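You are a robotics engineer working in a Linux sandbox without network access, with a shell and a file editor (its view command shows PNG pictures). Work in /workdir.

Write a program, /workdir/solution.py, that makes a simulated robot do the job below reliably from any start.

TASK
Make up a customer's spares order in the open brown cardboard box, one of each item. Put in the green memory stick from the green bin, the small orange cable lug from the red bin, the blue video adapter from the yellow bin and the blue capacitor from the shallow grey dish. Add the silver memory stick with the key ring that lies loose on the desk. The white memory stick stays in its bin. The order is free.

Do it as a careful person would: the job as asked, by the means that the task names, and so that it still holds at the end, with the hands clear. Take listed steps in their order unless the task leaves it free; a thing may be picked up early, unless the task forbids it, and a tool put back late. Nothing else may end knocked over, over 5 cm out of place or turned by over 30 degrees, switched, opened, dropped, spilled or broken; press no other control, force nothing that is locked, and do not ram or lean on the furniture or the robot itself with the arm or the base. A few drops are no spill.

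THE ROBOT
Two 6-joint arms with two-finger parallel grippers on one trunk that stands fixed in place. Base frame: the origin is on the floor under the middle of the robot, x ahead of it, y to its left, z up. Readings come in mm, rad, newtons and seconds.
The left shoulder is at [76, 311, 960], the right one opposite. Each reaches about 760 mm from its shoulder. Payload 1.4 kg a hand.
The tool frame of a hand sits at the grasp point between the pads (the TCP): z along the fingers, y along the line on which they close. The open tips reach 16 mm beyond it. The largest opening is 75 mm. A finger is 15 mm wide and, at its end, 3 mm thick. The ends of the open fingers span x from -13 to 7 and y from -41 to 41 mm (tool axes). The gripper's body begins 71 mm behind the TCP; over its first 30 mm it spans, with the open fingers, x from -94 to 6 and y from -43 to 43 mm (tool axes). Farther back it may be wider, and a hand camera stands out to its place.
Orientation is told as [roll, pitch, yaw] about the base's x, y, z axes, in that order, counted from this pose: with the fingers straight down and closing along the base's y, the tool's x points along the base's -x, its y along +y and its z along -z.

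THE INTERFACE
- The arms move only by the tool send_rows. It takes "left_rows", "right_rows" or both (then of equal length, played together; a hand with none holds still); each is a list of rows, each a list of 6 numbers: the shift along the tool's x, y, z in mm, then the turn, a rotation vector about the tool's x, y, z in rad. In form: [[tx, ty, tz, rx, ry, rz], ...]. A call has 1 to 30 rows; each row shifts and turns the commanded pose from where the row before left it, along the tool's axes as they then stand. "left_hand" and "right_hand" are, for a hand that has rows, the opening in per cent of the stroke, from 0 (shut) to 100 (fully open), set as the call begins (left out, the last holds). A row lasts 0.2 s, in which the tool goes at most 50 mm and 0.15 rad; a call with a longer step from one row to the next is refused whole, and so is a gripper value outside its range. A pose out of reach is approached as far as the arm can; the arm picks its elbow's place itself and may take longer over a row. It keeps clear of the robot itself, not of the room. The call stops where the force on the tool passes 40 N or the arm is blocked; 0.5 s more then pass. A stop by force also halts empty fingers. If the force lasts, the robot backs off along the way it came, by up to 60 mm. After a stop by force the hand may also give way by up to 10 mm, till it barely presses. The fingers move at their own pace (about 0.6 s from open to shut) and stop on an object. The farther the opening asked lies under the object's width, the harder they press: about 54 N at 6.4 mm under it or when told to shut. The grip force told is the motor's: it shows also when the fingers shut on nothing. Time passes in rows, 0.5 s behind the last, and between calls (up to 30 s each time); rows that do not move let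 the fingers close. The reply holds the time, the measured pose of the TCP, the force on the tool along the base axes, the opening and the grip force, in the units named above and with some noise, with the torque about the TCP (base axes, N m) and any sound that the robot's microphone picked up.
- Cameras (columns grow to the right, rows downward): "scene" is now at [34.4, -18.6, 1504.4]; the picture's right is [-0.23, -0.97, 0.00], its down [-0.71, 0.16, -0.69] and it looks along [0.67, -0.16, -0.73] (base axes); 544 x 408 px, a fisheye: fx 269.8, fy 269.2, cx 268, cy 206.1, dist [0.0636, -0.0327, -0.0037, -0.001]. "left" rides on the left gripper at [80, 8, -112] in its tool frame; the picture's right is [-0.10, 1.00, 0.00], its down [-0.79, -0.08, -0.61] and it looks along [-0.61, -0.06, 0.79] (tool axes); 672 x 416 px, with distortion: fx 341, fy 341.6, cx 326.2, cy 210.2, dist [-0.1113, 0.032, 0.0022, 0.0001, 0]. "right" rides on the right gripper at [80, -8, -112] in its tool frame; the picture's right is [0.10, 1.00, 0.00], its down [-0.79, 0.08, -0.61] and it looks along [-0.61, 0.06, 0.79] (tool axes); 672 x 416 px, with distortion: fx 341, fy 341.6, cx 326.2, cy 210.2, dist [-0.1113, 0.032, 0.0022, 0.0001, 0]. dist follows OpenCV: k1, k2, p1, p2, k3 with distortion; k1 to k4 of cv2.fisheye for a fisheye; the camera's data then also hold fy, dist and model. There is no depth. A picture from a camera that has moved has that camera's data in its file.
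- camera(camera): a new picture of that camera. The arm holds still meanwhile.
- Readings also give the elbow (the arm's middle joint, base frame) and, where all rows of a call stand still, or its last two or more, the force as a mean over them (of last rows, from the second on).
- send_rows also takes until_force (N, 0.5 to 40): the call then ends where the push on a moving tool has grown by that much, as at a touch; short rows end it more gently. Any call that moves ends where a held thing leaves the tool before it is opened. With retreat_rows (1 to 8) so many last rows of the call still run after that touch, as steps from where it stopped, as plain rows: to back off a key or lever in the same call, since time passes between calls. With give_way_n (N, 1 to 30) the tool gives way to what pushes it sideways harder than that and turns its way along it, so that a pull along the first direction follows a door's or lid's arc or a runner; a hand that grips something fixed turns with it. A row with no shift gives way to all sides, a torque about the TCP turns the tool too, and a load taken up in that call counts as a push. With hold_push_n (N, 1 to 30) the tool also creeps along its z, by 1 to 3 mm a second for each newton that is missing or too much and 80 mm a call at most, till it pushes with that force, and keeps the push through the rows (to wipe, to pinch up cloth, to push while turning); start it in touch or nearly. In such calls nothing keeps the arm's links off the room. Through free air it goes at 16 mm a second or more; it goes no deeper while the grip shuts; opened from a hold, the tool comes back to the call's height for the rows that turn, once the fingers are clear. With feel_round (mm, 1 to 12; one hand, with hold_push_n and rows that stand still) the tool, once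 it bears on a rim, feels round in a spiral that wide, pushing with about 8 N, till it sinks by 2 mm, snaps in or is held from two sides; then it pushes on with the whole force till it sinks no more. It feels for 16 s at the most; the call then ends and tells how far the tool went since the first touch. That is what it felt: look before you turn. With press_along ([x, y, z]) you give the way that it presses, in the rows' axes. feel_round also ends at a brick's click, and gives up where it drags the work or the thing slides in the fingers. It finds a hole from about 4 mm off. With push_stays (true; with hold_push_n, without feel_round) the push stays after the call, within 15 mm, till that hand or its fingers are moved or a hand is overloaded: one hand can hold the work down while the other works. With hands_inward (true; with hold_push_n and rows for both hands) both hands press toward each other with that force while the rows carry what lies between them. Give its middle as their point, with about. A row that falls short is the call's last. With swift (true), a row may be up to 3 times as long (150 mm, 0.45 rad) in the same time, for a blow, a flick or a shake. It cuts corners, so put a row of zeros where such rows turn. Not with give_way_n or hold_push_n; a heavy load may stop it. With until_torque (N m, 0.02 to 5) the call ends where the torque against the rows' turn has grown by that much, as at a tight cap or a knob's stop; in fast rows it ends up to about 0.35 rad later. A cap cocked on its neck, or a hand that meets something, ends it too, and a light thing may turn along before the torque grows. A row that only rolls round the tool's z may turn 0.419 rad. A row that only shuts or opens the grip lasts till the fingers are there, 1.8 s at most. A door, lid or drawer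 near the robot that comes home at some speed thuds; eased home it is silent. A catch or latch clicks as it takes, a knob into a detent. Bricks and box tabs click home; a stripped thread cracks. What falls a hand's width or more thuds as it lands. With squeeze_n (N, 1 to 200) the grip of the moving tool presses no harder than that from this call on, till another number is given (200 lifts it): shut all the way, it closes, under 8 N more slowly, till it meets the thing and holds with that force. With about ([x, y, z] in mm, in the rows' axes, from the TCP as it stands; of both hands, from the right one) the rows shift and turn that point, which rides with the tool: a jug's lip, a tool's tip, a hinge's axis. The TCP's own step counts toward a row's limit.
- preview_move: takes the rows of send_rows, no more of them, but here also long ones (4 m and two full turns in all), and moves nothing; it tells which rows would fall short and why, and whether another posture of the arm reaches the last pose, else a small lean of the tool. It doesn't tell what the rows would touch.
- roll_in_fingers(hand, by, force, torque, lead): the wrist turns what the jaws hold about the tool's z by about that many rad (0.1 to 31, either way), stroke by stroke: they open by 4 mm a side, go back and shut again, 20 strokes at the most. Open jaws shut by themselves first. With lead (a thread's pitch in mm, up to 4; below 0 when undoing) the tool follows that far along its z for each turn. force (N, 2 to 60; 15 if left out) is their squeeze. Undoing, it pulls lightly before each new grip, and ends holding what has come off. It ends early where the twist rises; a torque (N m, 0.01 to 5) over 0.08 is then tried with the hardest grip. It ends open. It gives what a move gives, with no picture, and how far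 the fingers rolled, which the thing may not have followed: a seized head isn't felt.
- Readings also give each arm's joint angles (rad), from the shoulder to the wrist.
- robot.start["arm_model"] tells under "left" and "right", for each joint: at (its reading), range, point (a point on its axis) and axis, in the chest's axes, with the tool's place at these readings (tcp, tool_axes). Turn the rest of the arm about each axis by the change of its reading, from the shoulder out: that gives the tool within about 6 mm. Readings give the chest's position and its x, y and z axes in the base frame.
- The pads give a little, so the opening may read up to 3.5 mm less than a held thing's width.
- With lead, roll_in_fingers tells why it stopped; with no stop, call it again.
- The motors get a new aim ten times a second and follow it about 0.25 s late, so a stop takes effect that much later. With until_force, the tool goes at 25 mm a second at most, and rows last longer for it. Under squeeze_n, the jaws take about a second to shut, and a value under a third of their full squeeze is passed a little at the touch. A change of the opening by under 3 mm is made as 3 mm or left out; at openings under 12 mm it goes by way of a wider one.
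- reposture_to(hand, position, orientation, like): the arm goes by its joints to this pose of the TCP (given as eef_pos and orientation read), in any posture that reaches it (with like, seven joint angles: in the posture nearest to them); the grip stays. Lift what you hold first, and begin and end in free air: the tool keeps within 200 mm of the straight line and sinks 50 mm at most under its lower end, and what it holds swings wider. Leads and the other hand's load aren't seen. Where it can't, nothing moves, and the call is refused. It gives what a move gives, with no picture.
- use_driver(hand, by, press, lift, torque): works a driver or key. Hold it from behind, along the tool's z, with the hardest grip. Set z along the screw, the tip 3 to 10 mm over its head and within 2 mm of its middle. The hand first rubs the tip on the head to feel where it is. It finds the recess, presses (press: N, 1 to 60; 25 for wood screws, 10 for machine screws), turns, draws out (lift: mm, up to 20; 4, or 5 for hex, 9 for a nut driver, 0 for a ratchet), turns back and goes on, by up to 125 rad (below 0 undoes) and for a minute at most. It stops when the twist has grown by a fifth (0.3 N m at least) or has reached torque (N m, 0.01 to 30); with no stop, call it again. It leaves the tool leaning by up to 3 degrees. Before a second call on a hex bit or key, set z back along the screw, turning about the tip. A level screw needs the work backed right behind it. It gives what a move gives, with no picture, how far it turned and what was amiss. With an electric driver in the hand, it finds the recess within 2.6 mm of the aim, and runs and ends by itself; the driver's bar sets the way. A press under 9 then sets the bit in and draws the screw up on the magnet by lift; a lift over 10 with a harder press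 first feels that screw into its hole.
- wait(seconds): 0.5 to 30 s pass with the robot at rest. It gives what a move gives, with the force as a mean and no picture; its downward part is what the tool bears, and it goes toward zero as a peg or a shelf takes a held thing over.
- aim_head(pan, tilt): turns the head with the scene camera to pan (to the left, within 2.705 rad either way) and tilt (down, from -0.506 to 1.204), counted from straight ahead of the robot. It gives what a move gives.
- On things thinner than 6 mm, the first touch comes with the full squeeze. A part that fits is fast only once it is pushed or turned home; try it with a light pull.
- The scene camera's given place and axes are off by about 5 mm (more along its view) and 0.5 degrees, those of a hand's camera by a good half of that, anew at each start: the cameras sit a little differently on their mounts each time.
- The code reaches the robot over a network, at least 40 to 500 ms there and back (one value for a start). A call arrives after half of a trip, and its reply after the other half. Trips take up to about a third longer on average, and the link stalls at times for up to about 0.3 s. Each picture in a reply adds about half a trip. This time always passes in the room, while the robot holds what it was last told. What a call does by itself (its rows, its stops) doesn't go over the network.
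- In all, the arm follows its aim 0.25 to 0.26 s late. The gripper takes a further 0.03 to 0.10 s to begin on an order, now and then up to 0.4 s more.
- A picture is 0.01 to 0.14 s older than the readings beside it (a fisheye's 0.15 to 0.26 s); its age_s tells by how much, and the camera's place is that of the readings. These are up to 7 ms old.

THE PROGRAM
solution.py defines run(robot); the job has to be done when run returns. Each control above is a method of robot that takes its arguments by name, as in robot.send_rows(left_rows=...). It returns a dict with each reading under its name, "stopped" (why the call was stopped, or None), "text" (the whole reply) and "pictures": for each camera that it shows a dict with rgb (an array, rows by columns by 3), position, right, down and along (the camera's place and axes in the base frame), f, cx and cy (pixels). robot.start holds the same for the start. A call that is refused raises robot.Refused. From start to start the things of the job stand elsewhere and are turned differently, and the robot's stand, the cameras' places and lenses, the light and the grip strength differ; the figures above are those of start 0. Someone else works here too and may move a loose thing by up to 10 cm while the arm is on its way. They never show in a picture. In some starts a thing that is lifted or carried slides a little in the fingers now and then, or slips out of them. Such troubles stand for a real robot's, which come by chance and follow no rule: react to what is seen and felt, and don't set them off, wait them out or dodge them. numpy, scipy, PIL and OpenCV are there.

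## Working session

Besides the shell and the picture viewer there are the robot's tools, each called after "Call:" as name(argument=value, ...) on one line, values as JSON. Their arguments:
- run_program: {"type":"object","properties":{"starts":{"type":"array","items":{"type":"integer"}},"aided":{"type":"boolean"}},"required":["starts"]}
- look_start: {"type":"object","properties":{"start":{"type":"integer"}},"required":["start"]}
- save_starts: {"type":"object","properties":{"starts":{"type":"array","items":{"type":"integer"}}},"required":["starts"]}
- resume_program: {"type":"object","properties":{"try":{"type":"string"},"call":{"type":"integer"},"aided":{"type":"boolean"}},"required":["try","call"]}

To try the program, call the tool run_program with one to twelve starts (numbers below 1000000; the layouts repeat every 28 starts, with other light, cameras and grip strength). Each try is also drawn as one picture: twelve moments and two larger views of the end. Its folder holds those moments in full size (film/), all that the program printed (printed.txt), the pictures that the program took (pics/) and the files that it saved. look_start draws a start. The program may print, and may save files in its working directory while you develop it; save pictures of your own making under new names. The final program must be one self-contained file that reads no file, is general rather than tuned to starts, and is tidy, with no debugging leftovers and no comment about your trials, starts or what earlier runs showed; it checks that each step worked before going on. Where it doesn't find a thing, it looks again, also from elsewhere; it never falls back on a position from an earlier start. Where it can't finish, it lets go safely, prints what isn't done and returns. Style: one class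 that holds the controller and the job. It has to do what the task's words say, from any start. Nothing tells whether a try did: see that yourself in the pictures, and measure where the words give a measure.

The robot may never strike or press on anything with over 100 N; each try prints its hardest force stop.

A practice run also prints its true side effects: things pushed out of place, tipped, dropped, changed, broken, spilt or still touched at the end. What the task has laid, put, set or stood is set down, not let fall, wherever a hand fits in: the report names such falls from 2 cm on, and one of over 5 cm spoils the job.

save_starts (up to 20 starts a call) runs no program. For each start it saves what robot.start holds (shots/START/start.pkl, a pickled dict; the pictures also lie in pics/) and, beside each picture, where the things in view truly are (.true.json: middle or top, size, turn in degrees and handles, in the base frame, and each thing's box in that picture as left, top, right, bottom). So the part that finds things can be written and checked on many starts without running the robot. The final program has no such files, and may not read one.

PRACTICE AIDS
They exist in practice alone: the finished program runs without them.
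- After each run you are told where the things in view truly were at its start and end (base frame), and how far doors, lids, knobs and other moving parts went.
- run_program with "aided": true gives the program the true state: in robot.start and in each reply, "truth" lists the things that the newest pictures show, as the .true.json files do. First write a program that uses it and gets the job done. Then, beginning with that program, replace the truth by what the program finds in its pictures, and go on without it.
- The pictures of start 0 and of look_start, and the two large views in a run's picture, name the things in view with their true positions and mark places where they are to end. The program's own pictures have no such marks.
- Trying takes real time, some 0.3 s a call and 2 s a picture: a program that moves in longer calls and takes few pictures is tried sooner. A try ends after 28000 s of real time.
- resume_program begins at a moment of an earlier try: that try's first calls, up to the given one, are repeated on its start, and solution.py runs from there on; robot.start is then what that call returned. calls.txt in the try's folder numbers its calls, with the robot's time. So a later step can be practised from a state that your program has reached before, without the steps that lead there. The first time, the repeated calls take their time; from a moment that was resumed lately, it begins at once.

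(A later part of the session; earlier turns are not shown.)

```bash
cd /workdir; cat src/e_plan.py
```

```text
# ---------------------------------------------------------------- planning

def placed(points, position, axes):
    return points @ axes.swapaxes(-1, -2) + position[..., None, :]


def is_oblong(thing):
    return thing["size"][0] > thing["size"][1] + 4


def differs(thing, before):
    turned = abs(wrapped(thing["angle"] - before["angle"], np.pi)) * is_oblong(thing)
    return np.linalg.norm(thing["at"] - before["at"]) > 12 or turned > 0.25


def tcp_over(part, axes, height):
    """Where the TCP is when a part of the fingers stands on the origin with its lowest so many mm."""
    points = part @ axes.swapaxes(-1, -2)
    lowest = points[..., 2].min(-1, keepdims=True)
    low = points[..., 2] - lowest < height
    middle = (points * low[..., None]).sum(-2) / low.sum(-1)[..., None]
    return -np.concatenate([middle[..., :2], lowest], -1)


def ways_up(arm, position, axes, points, bins, things, limits="usable"):
    """For each low pose the best straight way up (per mm of height), and the room that it leaves.

    An arm near its full stretch moves jerkily, so that counts as little room too.
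    """
    room, ways = np.full(len(position), -np.inf), np.tile(UP, (len(position), 1))
    joints, miss = inverse(arm, position, axes, limits=limits)
    index = np.flatnonzero(miss < 1)
    if not len(index):
        return ways, room
    position, axes, joints = position[index], axes[index], joints[index]
    body = placed(points, position, axes)
    above_desk = body[:, points[:, 2] < -60, 2].min(1) - DESK - WALL
    least = np.min([clearance(body, bins, things), above_desk, 55 * (joints[:, 2] - STRAIGHT_ELBOW) - 16], 0)
    height = np.maximum(TRAVEL_HEIGHT - body[..., 2].min(1), 0)[:, None]
    backward = -axes[..., 2] / np.maximum(-axes[:, 2:, 2], 0.5) * [1, 1, 0]
    inward = -heading(bearing(arm, position))
    for rank, (back, lean) in enumerate(((0.7, 0), (0.7, 0.25), (0, 0), (0, 0.3))):
        way = UP + back * backward + lean * inward
        free = np.min([least] + [clearance(body + (share * height * way)[:, None], bins, things)
                                 for share in (0.15, 0.3, 0.5, 0.7)], 0) - 0.3 * rank
        free[inverse(arm, position + height * way, axes, joints, limits)[1] > 1] = -np.inf
        better = free > room[index]
        room[index[better]], ways[index[better]] = free[better], way[better]
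    return ways, room


def plan_look(arm, target, distance, swing=0.0):
    """A pose at travel height or more from which the hand's camera sees the target."""
    yaw, tilt, slant = combinations(np.radians(np.arange(-90, 91, 15)), np.radians(np.arange(0, 51, 10)),
                                    np.radians([18, 26, 34]))
    axes = hand_axes(bearing(arm, target) + yaw, tilt)
    sight = applied(axes, np.stack([-np.sin(slant), 0 * slant, np.cos(slant)], -1))
    position = target - distance * sight - axes @ [80, 0, -112]
    lowest = placed(hand_points(STROKE), position, axes)[..., 2].min(1)
    position -= sight * (np.maximum(TRAVEL_HEIGHT - lowest, 0) / -sight[:, 2])[:, None]
    cost = np.arccos(-sight[:, 2]) + 0.5 * tilt + 0.3 * np.abs(yaw - swing) + np.abs(slant - np.radians(24)) \
        + inverse(arm, position, axes)[1]
    return position[cost.argmin()], axes[cost.argmin()]


def grasps(arm, thing, bins, others, style):
    """Every grasp of one style, with the fingertips on the floor, as arrays."""
    length, width, height = thing["size"]
    slides = np.unique(np.array([-1, 0, 1]) * THINGS[thing["name"]][2])
    skews = np.arange(-16, 17, 8) if is_oblong(thing) else np.arange(-75, 91, 15)
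    across, span, spare, skews, slides, shifts = {
        "wide": (0, width, 28, skews, slides, [0]),
        "narrow": (0, width, 16, skews, slides, [-3, 0, 3]),
        "lengthwise": (np.pi / 2, length, 20, [0], [0], [-4, 0, 4]),
    }[style]
    sense, skew, slide, shift, tilt = combinations([0, np.pi], np.radians(skews), slides, shifts, TILTS)
    yaw, skew = thing["angle"] + across + sense + skew, skew * is_oblong(thing)
    axes = hand_axes(yaw, tilt)
    position = thing["at"] + slide[:, None] * heading(yaw) + shift[:, None] * axes[..., 1] \
        + tcp_over(FINGER_FACE, axes, height)
    # A tall thing can be gripped above a low rim.
    walls = {name: place for name, place in bins.items() if BINS[name][2] - WALL > height - 14}
    way, room = ways_up(arm, position, axes, hand_points(span + spare), walls, others)
    score = np.minimum(room, 18) - 12 * np.abs(tilt) - 0.2 * np.abs(slide) - np.abs(shift) - 22 * np.abs(skew) \
        - np.abs(wrapped(yaw - bearing(arm, position)))
    same = np.ones(len(yaw))
    return {"position": position, "axes": axes, "way": way, "room": room, "score": score, "tilt": tilt,
            "skew": skew, "span": span * same, "gap": (span + spare) * same}


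def plan_grasp(arm, thing, bins, others, seat, least_room):
    """The best grasp, or None. Its tilt has to suit the seat too, to set the thing down level."""
    for style in ("wide", "narrow", "lengthwise")[:3 if thing["name"] in ("adapter", "green stick") else 2]:
        options, chosen = grasps(arm, thing, bins, others, style), []
        for tilt in np.unique(options["tilt"][options["room"] > least_room]):
            best = np.argmax(np.where((options["room"] > least_room) & (options["tilt"] == tilt),
                                      options["score"], -np.inf))
            grasp = dict({key: values[best] for key, values in options.items()}, thing=thing)
            release = plan_release(arm, load_of(grasp), bins, others, seat, coarse=True)
            chosen.append(dict(grasp, score=grasp["score"] + (release["score"] if release else -40)))
        if chosen:
            return max(chosen, key=lambda grasp: grasp["score"])
    return None


def follow(move, seen):
    """The same move on a thing that is now seen a little differently."""
    old = move["thing"]
    turned = wrapped(seen["angle"] - old["angle"], np.pi) * is_oblong(old)
    spin = turn(0.0 if "stroke" in move else turned)
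    return dict(move, thing=dict(old, at=seen["at"], angle=old["angle"] + turned), axes=spin @ move["axes"],
                position=seen["at"] + spin @ (move["position"] - old["at"]))


def load_of(grasp):
    """What the hand holds once the fingers have shut: the thing lies squarely between them."""
    thing, axes = grasp["thing"], grasp["axes"]
    at = thing["at"] + axes[:, 1] * ((grasp["position"] - thing["at"]) @ axes[:, 1]) * [1, 1, 0]
    thing = dict(thing, at=at, angle=thing["angle"] + grasp["skew"])
    return dict(grasp, thing=thing, points=(footprint(thing) - grasp["position"]) @ axes)


def plan_release(arm, load, bins, others, seat, coarse=False):
    """The best pose that sets the load on the box's floor near the seat, or None."""
    half, step = np.array(BINS["box"][:2]) / 2 - 30, 20 if coarse else 12
    most = 14 if load["thing"]["name"] == "capacitor" else 30
    x, y, yaw, pitch = combinations(np.arange(-half[0], half[0], step), np.arange(-half[1], half[1], step),
                                    np.radians(np.arange(-90, 91, 30 if coarse else 20)),
                                    np.radians(most * np.array([0, 0.5] if coarse else [0, -0.5, 0.25, 0.5, 0.75, 1])))
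    spot = from_bin(bins["box"], np.stack([x, y, np.full(len(x), WALL)], -1))
    axes = hand_axes(bearing(arm, spot) + yaw, load["tilt"] + pitch)
    points, tips = (placed(part, np.zeros_like(spot), axes) for part in (load["points"], FINGER_END))
    # A cord that hangs low swivels in the fingers; it is the body that has to come down.
    solid = points[:, np.linalg.norm(load["points"] - [0, 0, TIP], axis=1) < 40]
    position = spot - points.mean(1) * [1, 1, 0] - np.minimum(solid.min(1), tips.min(1)) * UP
    points += position[:, None]
    apart = -beyond_wall("box", bins["box"], points).max(1) - WALL
    for other in others:
        between = KDTree(footprint(other)[:, :2]).query(points[..., :2], distance_upper_bound=2 * AMPLE)[0]
        apart = np.minimum(apart, between.min(1) - 5)
    score = 0.5 * np.minimum(apart, 20) - 0.8 * np.degrees(np.abs(pitch)) * 15 / most - 2 * np.abs(yaw) \
        - 0.15 * np.linalg.norm(spot - seat, axis=1)
    hand = np.vstack([hand_points(load["span"] + RELEASE), load["points"]])
    index = np.flatnonzero(apart > 5)
    index, best = index[np.argsort(-score[index])], None
    for batch in np.array_split(index, len(index) // 200 + 1):
        if not len(batch) or best and best["score"] > score[batch[0]] + 16:
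            break
        ways, room = ways_up(arm, position[batch], axes[batch], hand, bins, others)
        total = np.where(room > 5, score[batch] + np.minimum(room, 16), -np.inf)
        i = total.argmax()
        if total[i] > (best["score"] if best else -np.inf):
            best = {"position": position[batch[i]], "axes": axes[batch[i]], "way": ways[i], "score": total[i]}
    return best


def released(load, position, axes, bins):
    """The thing as it lies after the hand has let go of it at this pose."""
    thing, spin = load["thing"], axes @ load["axes"].T
    at, along = position + spin @ (thing["at"] - load["position"]), spin @ heading(thing["angle"])
    return dict(thing, at=np.r_[at[:2], floor_at(bins, at)], angle=np.arctan2(along[1], along[0]))


def better_places(arm, thing, bins, others):
    """Shifts that would take a thing to where it can be gripped in many ways, with their worth."""
    lengths = [18, 30] if bin_at(bins, thing["at"]) else [30, 60, 90, 120, 150]
    length, direction = combinations(lengths, np.arange(16) * np.pi / 8)
    shifts, shape = length[:, None] * heading(direction), footprint(thing)
    room = np.min([clearance(shape + share * shifts[:, None], bins, others) for share in np.linspace(0.1, 1, 10)], 0)
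    shifts = shifts[room > min(15, clearance(shape, bins, others) - 1)]
    index, sense, skew, tilt = combinations(range(len(shifts)), [0, np.pi], np.radians([-20, 0, 20]), TILTS[1::2])
    axes = hand_axes(thing["angle"] + sense + skew, tilt)
    position = thing["at"] + shifts[index] + tcp_over(FINGER_FACE, axes, thing["size"][2])
    room = ways_up(arm, position, axes, hand_points(thing["size"][1] + 28), bins, others)[1]
    worth = np.bincount(index, ramp(room, 0, 15), len(shifts))
    return shifts[worth > 0], (np.log(0.1 + worth) - np.linalg.norm(shifts, axis=1) / 300)[worth > 0]


def plan_drag(arm, thing, bins, others):
    """The shut fingers press on a thing that can't be gripped, and slide it to a better place. Or None."""
    shifts, worth = better_places(arm, thing, bins, others)
    choice, yaw, tilt, spin, easing, trailing = combinations(
        np.argsort(-worth)[:10], np.radians(np.arange(-90, 91, 22.5)), np.radians([0, 15, 25, 35, 45, 55, 62]),
        np.radians([0, -90, 90]), np.radians([0, 18]), [0, 1])
    score = worth[choice] - np.abs(tilt - 0.3) - easing - 0.2 * np.abs(yaw) + 0.5 * trailing
    # The fingertips creep forward on the thing, so they best start at its rear edge.
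    rear = np.abs(shifts @ turn(thing["angle"]))[:, :2] / (np.minimum(thing["size"][:2], 26) / 2 - 1.5)
    top = thing["at"] + thing["size"][2] * UP - trailing[:, None] * (shifts / rear.max(1)[:, None])[choice]
    path, points = [], hand_points(0)
    for share in np.linspace(0, 1, 4):
        axes = hand_axes(bearing(arm, top) + yaw, tilt - share * easing, spin)
        position = top + share * shifts[choice] + tcp_over(FINGER_END, axes, 1.0)
        index = np.flatnonzero(np.isfinite(score))
        if not len(index):
            return None
        room = ways_up(arm, position[index], axes[index], points, bins, others)[1]
        score[index] += np.where(room > 3, 0.03 * np.minimum(room, 15), -np.inf)
        path.append((position, axes))
    if not np.isfinite(score).any():
        return None
    (start, axes), *stroke = [(position[score.argmax()], axes[score.argmax()]) for position, axes in path]
    return {"position": start, "axes": axes, "way": ways_up(arm, start[None], axes[None], points, bins, others)[0][0],
            "gap": 0, "thing": thing, "stroke": [(position - start, axes) for position, axes in stroke]}
```

```bash
cd /workdir; cat src/f_job.py
```

```text
# ----------------------------------------------------------------- the job

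class SparesOrder:
    """Controls the arms, one at a time, and does the job. A step that goes wrong raises RuntimeError."""

    def __init__(self, robot):
        self.robot, self.reading, self.aims, self.mounts = robot, robot.start, {}, {}
        self.arms = {hand: make_arm(robot.start, hand) for hand in HANDS}
        for self.hand in HANDS:
            position, axes = self.aims[self.hand] = self.read_pose()
            self.mounts[self.hand] = carried(make_view(robot.start["pictures"][self.hand]), -axes.T @ position, axes.T)
        self.doubt = block_diag(*(self.arms[hand]["doubt"] for hand in HANDS))
        self.bins, self.surveys, self.survey_due = {}, 0, True
        self.things = {}  # as last seen
        self.hints = {}  # where to look first for each thing
        self.packed, self.missed, self.given_up = set(), set(), set()
        self.load, self.setback = None, None

    # -- readings of the working arm

    @property
    def arm(self):
        return self.arms[self.hand]

    def read_pose(self):
        axes = Rotation.from_euler("xyz", self.reading[self.hand + "_orientation"]).as_matrix() @ DOWNWARD
        return np.array(self.reading[self.hand + "_eef_pos"], float), axes

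    def joints(self):
        return np.array(self.reading[self.hand + "_joint angles"])[JOINTS]

    def pose(self):
        return forward(self.arm, self.joints())[:2]

    def gap(self):
        return self.reading[self.hand + "_finger_gap"]

    def body(self):
        points = hand_points(self.gap())
        return np.vstack([points, self.load["points"]]) if self.load else points

    def below_travel_height(self, position, axes):
        return TRAVEL_HEIGHT - placed(self.body(), position, axes)[..., 2].min(-1)

    # -- motion

    def send(self, poses, step=40.0, gap=None, **options):
        """Lead the arm's aim through these poses, given as the robot reads them."""
        position, axes = self.aims[self.hand]
        rows = []
        for goal, goal_axes in poses:
            shift, spin = goal - position, rotation_vector(axes.T @ goal_axes)
            count = 1 + int(max(np.linalg.norm(shift), 290 * np.linalg.norm(spin)) / step)
            for _ in range(count):
                rows.append(np.r_[axes.T @ shift / count, spin / count].tolist())
                axes = axes @ rotation(spin / count)
            position = goal
        if gap is not None:
            options[self.hand + "_hand"] = float(np.clip(100 * gap / STROKE, 0, 100))
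        for first in range(0, len(rows), 30):
            self.reading = self.robot.send_rows(**{self.hand + "_rows": rows[first:first + 30]}, **options)
            stopped = self.reading["stopped"]
            if stopped or self.load and self.gap() < EMPTY:
                self.reading = self.robot.wait(seconds=1.5)
                self.resume()
                raise RuntimeError(f"the {self.hand} arm stopped: {stopped or 'its load is gone'}")
        self.aims[self.hand] = position, axes

    def resume(self):
        """Take stock after a stop: the aim is where the arm is, and the load may have slipped out."""
        self.aims[self.hand] = self.read_pose()
        if self.load and self.gap() < EMPTY:
            self.hints[self.load["thing"]["name"]], self.load = np.r_[self.pose()[0][:2], DESK], None

    def aims_for(self, poses):
        """The aims that bring the tool to these true poses, if the arm trails its aim as it does now."""
        joints = self.joints()
        (aim, aim_axes), (now, now_axes) = self.aims[self.hand], self.read_pose()
        for position, axes in poses:
            joints = inverse(self.arm, position, axes, joints, "range")[0]
            goal, goal_axes, _ = forward(self.arm, joints, as_read=True)
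            yield goal + aim - now, goal_axes @ now_axes.T @ aim_axes

    def go(self, position, axes, within=20.0, step=25.0):
        """Straight to a true pose, nudging the aim till the soft arm is there."""
        goal = position
        for _ in range(4):
            self.send(self.aims_for([(goal, axes)] * (3 if within < 10 else 1)), step)
            miss = self.pose()[0] - position
            if np.linalg.norm(miss[:2]) < within and abs(miss[2]) < within + 4:
                return
            goal = position + np.clip(miss[2], -3, 3) * UP

    def set_gap(self, gap):
        self.send([self.aims[self.hand]] * 3, gap=gap, squeeze_n=SQUEEZE)

    def rise(self):
        """Up to travel height by the way that leaves most room."""
        position, axes = self.pose()
        height = self.below_travel_height(position, axes)
        if height > 15:
            ways, room = ways_up(self.arm, position[None], axes[None], self.body(), self.bins, (), "range")
            way = ways[0] if np.isfinite(room[0]) else UP - 0.4 * heading(bearing(self.arm, position))
            if height > 60:
                self.go(position + 35 * way, axes, step=11.0)
            self.go(position + height * way, axes, within=10.0)

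    def travel(self, position, axes, gap=None):
        """To a pose in free air: up first, then by the joints' own way without sinking."""
        self.rise()
        start, end = self.joints(), inverse(self.arm, position, axes, limits="range")[0]
        path = np.linspace(start, end, 2 + int(np.abs(end - start).max() / 0.09))[1:]
        lift = np.maximum(self.below_travel_height(*forward(self.arm, path)[:2]), 0)
        places, tools, _ = forward(self.arm, path, as_read=True)
        self.send(zip(places + np.outer(lift, UP), tools), gap=gap)

    def travel_over(self, move, gap=None):
        height = self.below_travel_height(move["position"], move["axes"])
        self.travel(move["position"] + height * move["way"], move["axes"], gap)

    def park(self):
        """Out to the side, clear of the job and of the head camera's view."""
        shoulder = self.arm["points"][0]
        place = shoulder * [1, 1, 0] + [215, np.sign(shoulder[1]) * 140, DESK + 260]
        if np.linalg.norm(self.pose()[0] - place) > 50:
            self.travel(place, DOWNWARD)

    def touch_down(self, position, axes):
        """Lower the hand till something stops it. Returns how far over the pose that is."""
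        height = np.inf
        for _ in range(4):
            goal = np.r_[position[:2], min(position[2], height) - PRESS]
            self.send(self.aims_for([(goal, axes)]), step=6.0)
            before, height = height, self.pose()[0][2]
            if before - height < 1:
                break
        return height - position[2]

    def ease(self):
        """Stop pressing, so that moving fingers don't drag what they stand on."""
        self.send([self.read_pose()], step=8.0)

    def hands_for(self, place):
        return sorted(HANDS, key=lambda hand: np.linalg.norm(place - self.arms[hand]["points"][0]))

    def use(self, hand):
        """Work with this hand. At first it looks round, to learn how its arm reads wrong."""
        if hand != self.hand:
            self.park()
            self.hand = hand
        if np.isinf(self.arm["last look"]).any():
            target = min((self.middle(name) for name in self.bins if name != "dish"),
                         key=lambda place: np.linalg.norm(place - self.arm["points"][0]))
            for distance, swing in ((340, 0.0), (300, -1.0), (300, 1.0)):
                self.look_at(target, distance, swing)

    # -- seeing

    def middle(self, container):
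        return np.r_[self.bins[container][:2], DESK + WALL]

    def others(self, name):
        return [thing for other, thing in self.things.items() if other != name]

    def survey(self):
        """Find the containers with the head camera, and with them where to look for each thing."""
        for hand in sorted(HANDS, key=lambda side: side != self.hand):
            self.hand = hand
            self.park()
        found = {}
        for pan, tilt in ((0.1, 0.95), (-0.2, 1.05), (0.4, 0.8)):
            self.robot.aim_head(pan=pan, tilt=tilt)
            self.reading = self.robot.wait(seconds=0.5)
            view = make_view(self.robot.camera(camera="scene")["pictures"]["scene"])
            found = {**find_bins(view), **found}
            if len(found) == len(BINS):
                break
        if "box" not in {**self.bins, **found}:
            raise RuntimeError("the box wasn't found")
        self.bins, self.surveys, self.survey_due = {**self.bins, **found}, self.surveys + 1, False
        count = len(self.bins)
        shared = np.tile(np.diag([8.0, 8.0, 0.008]) ** 2, (count, count))
        self.doubt = block_diag(self.doubt[:30, :30], shared + np.diag(np.tile([5.0, 5.0, 0.02], count) ** 2))
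        for name, (home, *_) in THINGS.items():
            if home in self.bins:
                self.hints.setdefault(name, self.middle(home))
            else:
                thing = find_thing(view, name, WITHIN_REACH, 330, self.bins, on_desk=True)
                self.hints.setdefault(name, thing["at"] if thing else WITHIN_REACH)

    def look(self):
        """A hand picture, placed by the containers' outlines."""
        arm, gap, joints = self.arm, self.gap(), self.joints()
        view = make_view(self.robot.camera(camera=self.hand)["pictures"][self.hand])
        mount = dict(self.mounts[self.hand], rgb=view["rgb"])
        if gap > 30 and not self.load:
            arm["votes"] += finger_votes(mount, gap)
            arm["tips"] = MOUNT_ERRORS[np.argsort(arm["votes"])[-4:]].mean(0)
        view["hidden"] = gripper_mask(carried(mount, -arm["tips"], np.eye(3)), gap)
        (position, axes, _), (read, read_axes, _) = forward(arm, joints), forward(arm, joints, as_read=True)
        spin = axes @ read_axes.T
        return self.learn(carried(view, position - axes @ arm["tips"] - spin @ read, spin), position, joints)

    def learn(self, view, position, joints):
        """Update the arms' error models and the containers' places from a view, and correct it (a Kalman step)."""
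        first, count = 15 * HANDS.index(self.hand), 3 * len(self.bins)
        moved = min(1.0, np.abs(joints - self.arm["last look"]).max() / 0.8)
        self.arm["last look"] = joints
        drift = np.r_[np.zeros(30), np.tile([0.5, 0.5, 0.003], len(self.bins))]
        drift[first + 6:first + 12] = np.repeat([0.6 + 2 * moved, 0.003 + 0.009 * moved], 3)
        self.doubt += np.diag(drift ** 2)
        effect = np.zeros((6 + count, 30 + count))
        effect[:6, first:first + 15], effect[6:, 30:] = error_effect(self.arm, joints), np.eye(count)
        fit = best_fit(view, self.bins, position, effect @ self.doubt @ effect.T)
        if astray(fit):
            nudges = np.concatenate([np.array([10, 10, 0.08]) * (name in astray(fit)) for name in self.bins])
            wider = self.doubt + np.diag(np.r_[np.zeros(30), nudges] ** 2)
            second = best_fit(view, self.bins, position, effect @ wider @ effect.T)
            if second["count"] > fit["count"] + 8:
                fit, self.doubt = second, wider
        if astray(fit, 50, 0.2) and self.surveys < 3:
            self.survey_due = True
            raise RuntimeError("a container isn't where it was")
        if fit["count"] < 12 or fit["share"] < 0.4:
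            return view
        doubt = effect @ self.doubt @ effect.T
        gain = self.doubt @ effect.T @ np.linalg.inv(doubt)
        self.doubt -= gain @ (doubt - fit["doubt"]) @ gain.T
        self.bins = fit["bins"]
        for hand, change in zip(HANDS, (gain @ fit["change"])[:30].reshape(2, 15)):
            self.arms[hand]["error"] += change
        return fit["view"]

    def look_at(self, target, distance=230.0, swing=0.0):
        self.travel(*plan_look(self.arm, target, distance, swing), gap=STROKE)
        return self.look()

    def spot(self, view, name, near, reach, least):
        """Seek a thing in a view and note where it is. Returns it if its likeness is at least so much."""
        thing = find_thing(view, name, near, reach, self.bins, self.others(name))
        if not thing or thing["likeness"] < least:
            return None
        self.things[name], self.hints[name] = thing, thing["at"]
        return thing

    def search(self, name):
        """Look for a thing where it should be, from three sides, and then all over the desk."""
        hint, sides = self.hints[name], [place[1] for place in self.bins.values()]
        x, y = combinations([400, 550, 700], np.linspace(min(sides), max(sides), 4))
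        places = [*map(self.middle, self.bins), *np.stack([x, y, np.full(len(x), DESK)], -1)]
        places.sort(key=lambda place: np.linalg.norm(place - hint))
        for target, swing in [(hint, swing) for swing in (0.0, 1.0, -1.0)] + [(place, 0.0) for place in places]:
            for reach, enough in ((150, SURE), (40, LIKELY)):
                self.use(self.hands_for(target)[0])
                view = self.look_at(target, swing=swing)
                if name == "green stick":
                    self.spot(view, "white stick", self.hints["white stick"], 130, SURE)
                thing = self.spot(view, name, target, reach, FAINT)
                if not thing:
                    break
                if thing["likeness"] > enough:
                    return thing
                target = thing["at"]
        self.things.pop(name, None)
        self.hints[name] = hint
        self.given_up.add(name)
        raise RuntimeError(f"the {name} wasn't found")

    def recheck(self, move):
        """Look again at the thing that a move is meant for, and return the move corrected."""
        planned, view = move["thing"], self.look()
        name = planned["name"]
        seen = find_thing(view, name, planned["at"], 15, self.bins, self.others(name))
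        if seen and seen["likeness"] > FAINT and not differs(seen, planned):
            return follow(move, seen) if seen["likeness"] > LIKELY else move
        seen = self.spot(view, name, planned["at"], 130, SURE)
        in_sight = out_of_sight(view, footprint(planned)[:12] + planned["size"][2] * UP, self.bins).mean() < 0.2
        if seen or in_sight and name not in self.missed:
            self.missed.add(name)
            raise RuntimeError(f"the {name} isn't where it was")
        return move

    def is_packed(self, thing):
        return beyond_wall("box", self.bins["box"], footprint(thing)).max() < 2

    # -- handling

    def plan_pick(self, thing):
        """A hand and its move: a grasp with room to spare, else a drag to a better place, else a tight grasp."""
        scene = thing, self.bins, self.others(thing["name"])
        seat = self.middle("box") + ORDER[thing["name"]]
        for plan in (lambda arm: plan_grasp(arm, *scene, seat, 5), lambda arm: plan_drag(arm, *scene),
                     lambda arm: plan_grasp(arm, *scene, seat, -1)):
            for hand in self.hands_for(thing["at"]):
                move = plan(self.arms[hand])
                if move:
                    return hand, move
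        raise RuntimeError(f"the {thing['name']} can't be gripped where it lies")

    def approach(self, move):
        """Bring the hand down to just over a move's start, correcting by pictures."""
        self.travel_over(move, move["gap"])
        move = self.recheck(move)
        for rise, within in ((55, 4.0), (16 + move["thing"]["size"][2] * ("stroke" not in move), 2.5)):
            self.go(move["position"] + rise * move["way"], move["axes"], within)
            move = self.recheck(move)
        return move

    def drag(self, move):
        self.touch_down(move["position"], move["axes"])
        start = self.pose()[0]
        self.hints[move["thing"]["name"]] = move["thing"]["at"] + move["stroke"][-1][0] * [1, 1, 0]
        self.send(self.aims_for([(start + shift - PRESS * UP, axes) for shift, axes in move["stroke"]]), step=8.0)
        self.rise()

    def grip(self, grasp):
        name, height = grasp["thing"]["name"], grasp["thing"]["size"][2]
        above = self.touch_down(grasp["position"], grasp["axes"])
        self.ease()
        grasp = self.recheck(grasp)
        if above > max(4.5, height - 13):
            raise RuntimeError(f"the fingers came down on something beside the {name}")
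        self.set_gap(0)
        self.reading = self.robot.wait(seconds=0.6)
        if not max(EMPTY, grasp["span"] - 7) < self.gap() < grasp["span"] + 6:
            self.set_gap(grasp["gap"])
            raise RuntimeError(f"the fingers missed the {name}")
        position, axes = self.pose()
        self.load = load_of(dict(grasp, position=position, axes=axes))
        del self.things[name]
        self.rise()

    def set_down(self, move):
        """Lower the load till it stands, correcting by pictures, and let go."""
        position, axes, way = move["position"], move["axes"], move["way"]
        container = bin_at(self.bins, position)
        own = container and into_bin(self.bins[container], position)
        self.travel_over(move)
        for rise, within in ((65, 4.0), (20, 3.0)):
            self.look()
            position = from_bin(self.bins[container], own) if container else position
            self.go(position + rise * way, axes, within, step=15.0)
        if self.touch_down(position, axes) > 14:
            raise RuntimeError(f"the {self.load['thing']['name']} came down on something")
        self.let_go()

    def let_go(self):
        self.ease()
        thing, self.load = released(self.load, *self.pose(), self.bins), None
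        self.things[thing["name"]], self.hints[thing["name"]] = thing, thing["at"]
        self.set_gap(self.gap() + RELEASE)
        self.rise()

    def put_back(self):
        """Return the load to where it came from or, failing that, lower it where the hand is."""
        if not self.attempt(self.set_down, self.load) and self.load:
            position, axes = self.pose()
            self.attempt(self.touch_down, np.r_[position[:2], self.load["position"][2]], axes)
        if self.load:
            self.let_go()

    # -- the order

    def pack(self, name):
        """Find a thing and put it into the box, or else bring it to where it can be gripped."""
        if self.survey_due:
            self.survey()
        thing = self.search(name)
        if not self.is_packed(thing):
            hand, move = self.plan_pick(thing)
            self.use(hand)
            move = self.approach(move)
            if "stroke" in move:
                return self.drag(move)
            self.grip(move)
            seat = self.middle("box") + ORDER[name]
            move = plan_release(self.arm, self.load, self.bins, self.others(name), seat) \
                or plan_release(self.arm, self.load, self.bins, (), seat)
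            if not move:
                raise RuntimeError(f"no place in the box can be reached with the {name}")
            self.set_down(move)
            thing = self.spot(self.look(), name, self.hints[name], 40, FAINT)
        if thing and self.is_packed(thing):
            self.packed.add(name)

    def check_box(self):
        """Look into the box once more; what isn't seen there no longer counts as packed."""
        view = self.look_at(self.middle("box"), 270)
        seen = [self.spot(view, name, self.hints[name], 30, FAINT) for name in ORDER if name in self.packed]
        self.packed = {thing["name"] for thing in seen if thing and self.is_packed(thing)}

    def attempt(self, step, *arguments):
        """Take a step and tell whether it went through."""
        try:
            step(*arguments)
            return True
        except (RuntimeError, self.robot.Refused) as setback:
            self.setback = setback
            return False

    def pack_all(self):
        self.given_up.clear()
        for name, _ in itertools.product(ORDER, range(ATTEMPTS)):
            if name not in self.packed | self.given_up:
                self.attempt(self.pack, name)
            if self.load:
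                self.attempt(self.put_back)

    def run(self):
        self.pack_all()
        if self.packed:
            self.attempt(self.check_box)
        self.pack_all()
        self.attempt(self.park)
        missing = [name for name in ORDER if name not in self.packed]
        print(f"Not in the box: {', '.join(missing)} (at last {self.setback})." if missing else "The order is complete.")


def run(robot):
    SparesOrder(robot).run()
```

```bash
cd /workdir; cat src/c_cam.py src/d_see.py
```

```text
# ----------------------------------------------------------------- cameras

def make_view(picture):
    axes = np.array([picture["right"], picture["down"], picture["along"]], float).T
    rgb = np.asarray(picture["rgb"], np.float32) / 255
    return {
        "eye": np.array(picture["position"], float),
        "axes": Rotation.from_matrix(axes).as_matrix(),
        "focal": np.array([picture["f"], picture.get("fy", picture["f"])]),
        "centre": np.array([picture["cx"], picture["cy"]]),
        "dist": np.r_[picture.get("dist", []), np.zeros(5)],
        "fisheye": picture.get("model") == "fisheye",
        "rgb": cv2.GaussianBlur(rgb, (0, 0), 0.7),
        "hidden": np.zeros(rgb.shape[:2], np.uint8),
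    }


def carried(view, position, axes):
    """The view taken along by a rigid motion."""
    return dict(view, eye=axes @ view["eye"] + position, axes=axes @ view["axes"])


def project(view, points):
    seen = (np.asarray(points, float) - view["eye"]) @ view["axes"]
    flat = seen[..., :2] / np.maximum(seen[..., 2:], 1.0)
    r2, k = (flat ** 2).sum(-1, keepdims=True) + 1e-12, view["dist"]
    if view["fisheye"]:
        angle = np.arctan(np.sqrt(r2))
        flat = flat * angle * np.polyval([k[3], k[2], k[1], k[0], 1], angle ** 2) / np.sqrt(r2)
    else:
        skew, r2 = np.array([k[3], k[2]]), np.minimum(r2, 2.5)
        flat = flat * (np.polyval([k[4], k[1], k[0], 1], r2) + 2 * (flat @ skew)[..., None]) + r2 * skew
    return flat * view["focal"] + view["centre"]


def sample(image, pixels, order=1, outside=0.0):
    return map_coordinates(image, [pixels[..., 1], pixels[..., 0]], order=order, cval=outside)


def hue_saturation_value(rgb):
    return cv2.split(cv2.cvtColor(rgb, cv2.COLOR_RGB2HSV))


def gripper_mask(mount, gap):
    """The pixels that the gripper covers in its own camera (mount: the view in tool axes)."""
    knee = [(8, 0, -18), (8, 8, -18), (-30, 0, -18)]
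    tip = [(7, 0, 16), (7, 3, 16), (-7, 0, 16)]
    root = [(8, 24, -54), (8, 27, -68), (8, 0, -68), (-65, 0, -68), (-30, 25, -100)]
    parts = [(np.array(knee + end) + [0, gap / 2, 0]) * [1, side, 1] for end in (tip, root) for side in (-1, 1)]
    parts.append(list(itertools.product((8, -90), (-gap / 2 - 25, 0, gap / 2 + 25), (-66, -76))))
    mask = np.zeros_like(mount["hidden"])
    for part in parts:
        cv2.fillConvexPoly(mask, cv2.convexHull(np.int32(project(mount, part))), 1)
    return cv2.dilate(mask, np.ones((9, 9), np.uint8))


def finger_votes(mount, gap):
    """How well each possible mounting error lays the fingers' edges on the picture's."""
    smooth = cv2.GaussianBlur(np.sqrt(mount["rgb"]), (0, 0), 1.0)
    slope = np.sqrt((cv2.Sobel(smooth, -1, 1, 0) ** 2 + cv2.Sobel(smooth, -1, 0, 1) ** 2).sum(2))
    edge = np.vstack([np.linspace(*line) for line in FINGER_EDGES]) + [0, gap / 2, 0]
    edges = np.vstack([edge, edge * [1, -1, 1]])
    return sample(np.minimum(16 * slope, 8), project(mount, edges + MOUNT_ERRORS[:, None])).mean(1)


# -------------------------------------------------------------- containers

def bin_colours(view):
    """For each container, how far each pixel has its colour (0 to 1)."""
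    hue, saturation, value = hue_saturation_value(view["rgb"])
    hue = wrapped(hue, 360)
    pixels = project(view, level_grid([580, 0, DESK], (220, 480), 8.0))
    bare = (sample(view["hidden"], pixels, 0, 1) == 0) & (sample(saturation, pixels) < 0.35)
    desk = np.percentile(sample(value, pixels[bare]), 35) if bare.sum() > 60 else 0.25

    def band(low, high, soft, least):
        return ramp(hue, low - soft, low) * ramp(hue, high + soft, high) \
            * ramp(saturation, least - 0.11, least) * ramp(value, 0.06, 0.14)

    return {
        "green": band(105, 158, 15, 0.40),
        "red": band(-15, 13, 6, 0.48),
        "yellow": band(24, 54, 7, 0.69),
        "box": band(19, 42, 6, 0.36) * ramp(saturation, 0.75, 0.67),
        "dish": ramp(saturation, 0.23, 0.16) * ramp(value / min(desk, 0.3), 1.2, 1.7),
    }


def behind_bins(eye, points, bins):
    """Which points the containers hide from the eye; one may see into them from above."""
    hidden = np.zeros(points.shape[:-1], bool)
    for name, place in bins.items():
        length, width, height = BINS[name]
        start, end = into_bin(place, eye), into_bin(place, points)
        ray = end - start + 1e-9
        near = (np.array([-length / 2 - 1, -width / 2 - 1, 0]) - start) / ray
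        far = (np.array([length / 2 + 1, width / 2 + 1, height + 1]) - start) / ray
        enters, leaves = np.minimum(near, far).max(-1), np.maximum(near, far).min(-1)
        inner = np.array([length, width]) / 2 - WALL
        through_top = (np.abs(start + enters[..., None] * ray)[..., :2] < inner).all(-1)
        within = (np.abs(end[..., :2]) < inner).all(-1)
        hidden |= (enters < leaves) & (enters < 1) & (leaves > 0) & ~(through_top & within)
    return hidden


def outline(view, name, bins):
    """A container's outline: points in its own axes, their pixels and the outward normals there."""
    place, middle = bins[name], np.array([0, 0, BINS[name][2] / 2])
    half = np.array(BINS[name]) / 2 - 0.4
    eye = into_bin(place, view["eye"]) - middle
    points, along = [], []
    for axis, first, second in itertools.product(range(3), (-1, 1), (-1, 1)):
        i, j = (axis + 1) % 3, (axis + 2) % 3
        if (first * eye[i] > half[i]) != (second * eye[j] > half[j]):
            for t in np.arange(4 - half[axis], half[axis] - 3.9, 6.0):
                points.append(np.roll([t, first * half[i], second * half[j]], axis) + middle)
                along.append(np.eye(3)[axis])
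    points, along = np.array(points), np.array(along)
    world = from_bin(place, points)
    rays = world - view["eye"]
    pixels = project(view, world)
    shown = (rays @ view["axes"][:, 2] > 0.45 * np.linalg.norm(rays, axis=1)) \
        & (sample(view["hidden"], pixels, 0, 1) == 0) \
        & ~behind_bins(view["eye"], world, {other: bins[other] for other in bins if other != name})
    normals = (project(view, from_bin(place, points + along)) - pixels)[:, ::-1] * [1, -1]
    inward = project(view, from_bin(place, 0.99 * points + 0.01 * middle)) - pixels
    normals *= -np.sign((normals * inward).sum(1, keepdims=True)) / (np.linalg.norm(normals, axis=1)[:, None] + 1e-9)
    return points[shown], pixels[shown], normals[shown]


def find_edges(view, colour, pixels, normals, reach):
    """Where along each normal the container's colour ends, and how clearly."""
    span = max(3, int(0.6 * reach))
    offsets = np.arange(-reach - span, reach + span + 1.0)
    lines = pixels[:, None] + offsets[:, None] * normals[:, None]
    unseen = sample(view["hidden"], lines, 0, 1) > 0
    total = np.cumsum(np.where(unseen, 0, 2 * sample(colour, lines) - 1), 1) / span
    steps, rows = np.arange(span + 1, len(offsets) - span), np.arange(len(pixels))
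    inner, outer = total[:, steps - 1] - total[:, steps - 1 - span], total[:, steps] - total[:, steps + span]
    score = np.minimum(inner, outer) / 2 + (inner + outer) / 4
    best = np.argmax(score * (1 - 0.3 * (offsets[steps] / reach) ** 2), 1)
    weight = ramp(score[rows, best], 0.3, 0.8) * (best > 0) * (best < len(steps) - 1)
    window = steps[best, None] + np.arange(-2, 3)
    profile = np.stack([sample(view["rgb"][..., channel], lines) for channel in range(3)], -1)
    slope = np.linalg.norm(np.gradient(profile, axis=1), axis=2)[rows[:, None], window] ** 3 + 1e-12
    return (slope * offsets[window]).sum(1) / slope.sum(1), weight * ~unseen[rows[:, None], window].any(1)


def fit_bins(view, bins, pivot, doubt, reaches, first=np.zeros(6)):
    """Shift and turn the view about the pivot, and each container, till the outlines match.

    doubt is the covariance of that shift and turn and of each container's place,
    reaches are the search widths (px) of the rounds, first is the first guess.
    """
    colours, scale, unit = bin_colours(view), np.linalg.cholesky(doubt), np.eye(len(doubt))
    free = np.r_[np.linalg.solve(scale[:6, :6], first), np.zeros(len(doubt) - 6)]

    def state(free):
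        change = scale @ free
        spin = rotation(change[3:6])
        return (carried(view, pivot + change[:3] - spin @ pivot, spin),
                {name: bins[name] + moved for name, moved in zip(bins, change[6:].reshape(-1, 3))})

    def misses(free):
        moved, places = state(free)
        return np.concatenate([((project(moved, from_bin(places[name], points)) - pixels) * normals).sum(1)
                               for name, (points, pixels, normals, _) in edges.items()])

    for reach in reaches:
        moved, places = state(free)
        edges = {}
        for name in bins:
            points, pixels, normals = outline(moved, name, places)
            offset, weight = find_edges(view, colours[name], pixels, normals, reach)
            edges[name] = (points, pixels + offset[:, None] * normals, normals, weight)
        weights = np.concatenate([edge[3] for edge in edges.values()])
        start, miss = free, misses(free)
        jacobian = np.array([misses(free + 1e-3 * step) - miss for step in unit]).T * 1e3
        for spread in np.geomspace(reach, max(0.7, reach / 8), 8):
            rest = miss + jacobian @ (free - start)
            trust = weights / (1 + (rest / spread) ** 2) ** 2 / (3 * spread) ** 2
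            normal = jacobian.T @ (trust[:, None] * jacobian) + unit
            free = free - np.linalg.solve(normal, jacobian.T @ (trust * rest) + free)
    matched = np.split((np.abs(misses(free)) < 1.5) & (weights > 0),
                       np.cumsum([len(edge[0]) for edge in edges.values()])[:-1])
    moved, places = state(free)
    return {
        "view": moved,
        "bins": places,
        "change": scale @ free,
        "doubt": scale @ np.linalg.inv(normal) @ scale.T,
        "matched": {name: (int(hits.sum()), len(hits)) for name, hits in zip(bins, matched)},
        "count": int(sum(hits.sum() for hits in matched)),
        "shown": len(weights),
        "share": sum(hits.sum() for hits in matched) / max(1, len(weights)),
    }


def best_fit(view, bins, pivot, doubt):
    """Fit a hand picture, searching as widely as the doubt asks and from more guesses if it matches badly."""
    spreads = np.sqrt(np.diag(doubt))
    reach = np.clip(view["focal"][0] * 2.5 * (spreads[3:6].max() + spreads.max() / 400), 12, 50)
    reaches = np.geomspace(reach, 4, 4 + int(reach / 15)).astype(int)
    fit = fit_bins(view, bins, pivot, doubt, reaches)
    for axis, side in itertools.product(view["axes"].T, (-1.5, 1.5)):
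        if fit["share"] > 0.7 or fit["shown"] < 40 or spreads[3:6].max() < 0.02:
            break
        first = side * doubt[:6, 3:6] @ axis / np.sqrt(axis @ doubt[3:6, 3:6] @ axis)
        fit = max(fit, fit_bins(view, bins, pivot, doubt, reaches, first), key=lambda option: option["count"])
    return fit


def astray(fit, least=20, share=0.6):
    """The containers that are well in view and yet don't match."""
    return [name for name, (hits, shown) in fit["matched"].items() if shown > least and hits < share * shown]


def level_grid(middle, half, cell):
    """World points of a level patch about the middle; rows run along y, columns along x."""
    x, y = np.meshgrid(np.arange(-half[0], half[0], cell), np.arange(-half[1], half[1], cell))
    return np.stack([x, y, np.zeros_like(x)], -1) + middle


def find_bins(view):
    """Place (x, y, turn) of each container that the head camera's picture shows."""
    colours, bins, cell = bin_colours(view), {}, 5.0
    for name, (length, width, height) in BINS.items():
        grid = level_grid([560, 0, DESK + height / 2], (360, 720), cell)
        colour = sample(colours[name], project(view, grid))
        guesses = []
        for angle in np.radians(np.arange(-90, 90, 15)):
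            beyond = beyond_wall(name, [0, 0, angle], level_grid([0, 0, 0], (200, 200), cell))
            inside, ring = beyond < -4, (beyond > height / 3) & (beyond < height / 3 + 25)
            score = cv2.filter2D(colour, -1, np.float32(inside / inside.sum() - ring / ring.sum()))
            best = np.unravel_index(score.argmax(), score.shape)
            guesses.append((score[best], *grid[best][:2], angle))
        score, *place = max(guesses)
        if score > 0.3:
            bins[name] = np.array(place)
    if not bins:
        return bins
    spreads = np.r_[np.repeat([1.0, 0.002], 3), np.tile([20, 20, 0.2], len(bins))]
    fit = fit_bins(view, bins, view["eye"], np.diag(spreads ** 2), (10, 7, 5, 4))
    return {name: place for name, place in fit["bins"].items()
            if fit["matched"][name][0] > 0.45 * fit["matched"][name][1]}


# ------------------------------------------------------------------ things

def surroundings(view, bins, window):
    """Each pixel's background: the median colour round it on the same container, or on the desk."""
    image, regions = np.uint8(255 * view["rgb"]), np.zeros_like(view["hidden"])
    lattice = np.stack(combinations(*[np.linspace(-0.5, 0.5, 21)] * 2, (0, 1)), -1)
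    farthest_first = sorted(bins, key=lambda name: -beyond_wall(name, bins[name], view["eye"]))
    for label, name in enumerate(farthest_first, 1):
        points = from_bin(bins[name], lattice * BINS[name])
        points = points[(points - view["eye"]) @ view["axes"][:, 2] > 20]
        if len(points):
            cv2.fillConvexPoly(regions, cv2.convexHull(np.int32(project(view, points))), label)
    around = image.copy()
    for label in np.unique(regions[view["hidden"] == 0]):
        own = (regions == label) & (view["hidden"] == 0)
        around[own] = cv2.medianBlur(np.where(own[..., None], image, np.uint8(np.median(image[own], 0))), window)[own]
    return np.float32(around / 255)


def cues(view, bins, scale):
    """How far each pixel shows each mark of the things (0 to 1); scale is in pixels per mm."""
    def odd(millimetres):
        return min(2 * int(millimetres * scale / 2) + 1, 151)

    def morph(image, operation, millimetres):
        return cv2.morphologyEx(image, operation, cv2.getStructuringElement(cv2.MORPH_ELLIPSE, (odd(millimetres),) * 2))

    rgb, around = view["rgb"] + np.float32(0.02), surroundings(view, bins, odd(56)) + np.float32(0.02)
    (hue, saturation, value), (hue0, saturation0, value0) = hue_saturation_value(rgb), hue_saturation_value(around)
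    (red, green, blue), total = cv2.split(rgb), rgb.sum(2)
    light = np.log(total / around.sum(2))
    greyer = ramp(saturation0 - saturation, 0.04, 0.14) * ramp(light, -0.7, -0.45) * ramp(saturation0, 0.25, 0.35)
    is_blue, is_green = ramp(blue / np.maximum(red, green), 1.15, 1.45), ramp(green / np.maximum(red, blue), 1.06, 1.14)
    pale = np.maximum(greyer, ramp(light, 0.15, 0.4)) * ramp(saturation, 0.5, 0.38) * (1 - is_green)
    cool = ramp(blue / np.maximum(red, green), 0.65, 0.8)
    navy = ramp(light, -0.25, -0.6) * cool
    line = ramp(morph(np.log(total), cv2.MORPH_BLACKHAT, 7), 0.08, 0.25)
    copper = ramp(red / green, 1.25, 1.45) * ramp(np.abs(wrapped(hue - hue0, 360)), 3, 8)
    return {
        "pale": pale,
        "cord": morph(line, cv2.MORPH_DILATE, 6),
        "hole": ramp(np.log(value / value0), -0.5, -0.9),
        "blue": is_blue,
        "blue and label": morph(np.maximum(is_blue, pale), cv2.MORPH_CLOSE, 6),
        "navy": navy,
        "lid's edge": np.maximum(navy, line),
        "navy and lid": morph(np.max([navy, line * cool, pale], 0), cv2.MORPH_CLOSE, 15),
        "green": is_green,
        "green's edge": np.maximum(1 - is_green, ramp(light, -0.03, -0.14)),
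        "copper": copper,
        "copper and sides": np.maximum(copper, ramp(light, -0.2, -0.45)),
    }


def probes(middle, half, within, without=()):
    """Points in a band round a rectangle where a mark should show, then, side by side, where it shouldn't."""
    extent = np.array(half) + max(within + without)
    step = np.clip(np.ptp(within) / 3, 1.0, 2.2)
    points = np.stack(combinations(*(np.linspace(-end, end, 2 + int(2 * end / step)) for end in extent)), -1)
    over = np.abs(points) - half
    distance, side = corner_distance(*over.T), np.where(over[:, 0] > over[:, 1], points[:, 0] > 0, 2 + (points[:, 1] > 0))
    bands = [(distance > within[0]) & (distance < within[1])]
    bands += [(distance > without[0]) & (distance < without[1]) & (side == i) for i in range(4) if without]
    return [points[band] + [middle, 0] for band in bands]


def looks(name):
    """The ways in which a thing can look: what each tells of it, and its marks.

    A mark is a cue, the heights at which it shows, its probes, its usual
    strength and the share of the likeness that is left without it.
    """
    return {
        "key stick": [({"cord side": side}, [
            ("pale", (7,), probes(0, (21, 7), (-7, 0), (0.5, 8)), 0.7, 0),
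            ("cord", (2,), [np.linspace(*CORD, 20)[2:] * [1, side]], 0.8, 0.55)]) for side in (-1, 1)],
        "adapter": [({}, [
            ("blue and label", (5, 12), probes(0, (18, 9), (-9, 0), (1, 7)), 0.7, 0),
            ("blue", (10,), probes(0, (18, 9), (-9, 2)), 0.25, 0)])],
        "capacitor": [({}, [
            ("navy and lid", (3, 13, 23), probes(0, (0, 0), (-1, 8), (8.5, 14)), 0.75, 0),
            ("navy", (3,), probes(0, (0, 0), (-1, 8)), 0.3, 0),
            ("lid's edge", (24,), probes(0, (0, 0), (6.5, 8.6), (-1, 5.5)), 0.45, 0.3)]),
            ({"size": (24, 16, 16)}, [
                ("navy", (5, 11), probes(0, (12, 8), (-8, 0), (1, 7)), 0.9, 0),
                ("blue", (12,), probes(0, (12, 8), (-8, 0)), 0.4, 0.6)])],
        "green stick": [({}, [
            ("pale", (6.5,), probes(-21, (6, 6), (-6, 0), (0.5, 7)), 0.75, 0),
            ("green", (7,), probes(6, (21, 9), (-9, -1)), 0.95, 0),
            ("green's edge", (4,), probes(6, (21, 9), (0, 2.5)), 0.6, 0.1)])],
        "lug": [({}, [
            ("copper and sides", (3, 7), probes(0, (18, 4.5), (-5, 0), (1, 7)), 0.6, 0),
            ("copper", (6,), probes(0, (18, 4.5), (-5, -1)), 0.45, 0),
            ("hole", (2,), probes(-13, (0, 0), (-1, 2.6), (3.5, 5.5)), 0.6, 0.65)])],
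        "white stick": [({}, [
            ("pale", (3, 7), probes(0, (26, 9), (-9, 0), (1, 7)), 0.75, 0)])],
    }[name]


def layer(view, cue, grid, heights, unseen):
    """A cue laid out on the floor plan: the least that it shows at these heights, NaN where hidden."""
    return np.where(unseen, np.nan, np.min([sample(cue, project(view, grid + height * UP)) for height in heights], 0))


def out_of_sight(view, points, bins):
    rays = points - view["eye"]
    return (sample(view["hidden"], project(view, points), 0, 1) > 0) | behind_bins(view["eye"], points, bins) \
        | (rays @ view["axes"][:, 2] < 0.5 * np.linalg.norm(rays, axis=-1))


def likeness(marks, layers, poses, corner, cell):
    """How well the marks show for each pose (x, y, angle); the side that stands out least counts most."""
    total, spin = np.ones(len(poses)), turn(poses[:, 2])[:, :2, :2]
    for (_, _, bands, usual, left), plan in zip(marks, layers):
        values = [sample(plan, (placed(band, poses[:, :2], spin) - corner) / cell, 0, np.nan) for band in bands]
        within = np.nansum(values[0], 1) / np.maximum(np.isfinite(values[0]).sum(1), 1)
        sides = [np.nan_to_num(band, nan=0.35).mean(1) for band in values[1:]]
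        without = 0.6 * np.max(sides, 0) + 0.4 * np.mean(sides, 0) if sides else 0
        seen = np.isfinite(np.hstack(values)).mean(1)
        strength = np.maximum(within - without, 0) / usual * ramp(seen, 0.3, 0.8)
        total *= left + (1 - left) * np.minimum(strength, 0.85 + 0.15 * strength)
    return total


def find_thing(view, name, near, reach, bins, others=(), on_desk=False):
    """The best match for a thing within reach of a place, with its likeness (about 1 if sure), or None."""
    scale = view["focal"][0] / np.linalg.norm(near - view["eye"])
    cell = max(1.0, 0.6 / scale, reach / 150)
    grid = level_grid([near[0], near[1], DESK], (reach + 90, reach + 90), cell)
    corner, free = grid[0, 0, :2], np.linalg.norm(grid - near, axis=-1) < reach + 20
    for container, place in bins.items():
        beyond = beyond_wall(container, place, grid)
        grid[beyond < 0, 2] = DESK + WALL
        free &= beyond > 12 if on_desk else np.abs(beyond + WALL / 2) > WALL
    for other in others:
        own = (grid - other["at"]) @ turn(other["angle"])
        free &= (np.abs(own[..., :2]) > np.array(other["size"][:2]) / 2 + 3).any(-1)
    marks_shown, best = cues(view, bins, scale), None
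    unseen = out_of_sight(view, grid + THINGS[name][1][2] / 2 * UP, bins)
    for facts, marks in looks(name):
        layers = [layer(view, marks_shown[cue], grid, heights, unseen) for cue, heights, *_ in marks]
        first, stride = cv2.GaussianBlur(np.nan_to_num(layers[0]), (0, 0), 4 / cell) * free, int(np.ceil(2.5 / cell))
        strengths = first[::stride, ::stride].ravel()
        places = grid[::stride, ::stride].reshape(-1, 3)[np.argsort(-strengths)[:min(400, (strengths > 0.12).sum())]]
        if not len(places):
            continue
        index, angle = combinations(range(len(places)), np.arange(48) * np.pi / 24)
        poses = (places[index] - marks[0][2][0][:, 0].mean() * heading(angle)) * [1, 1, 0] + np.outer(angle, UP)
        for step in (1.0, 0.6, 0.3, 0):
            scores = likeness(marks, layers, poses, corner, cell)
            poses = poses[np.argsort(-scores)[:12]]
            if step:
                nudges = np.stack(combinations(*[(-step, 0, step)] * 3), -1) * [1.6 * cell, 1.6 * cell, 0.06]
                poses = (poses[:, None] + nudges).reshape(-1, 3)
        if not best or scores.max() > best["likeness"]:
            at = np.r_[poses[0, :2], floor_at(bins, np.r_[poses[0, :2], DESK])]
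            best = {"name": name, "at": at, "angle": poses[0, 2], "size": THINGS[name][1], **facts,
                    "likeness": scores.max()}
    return best
```

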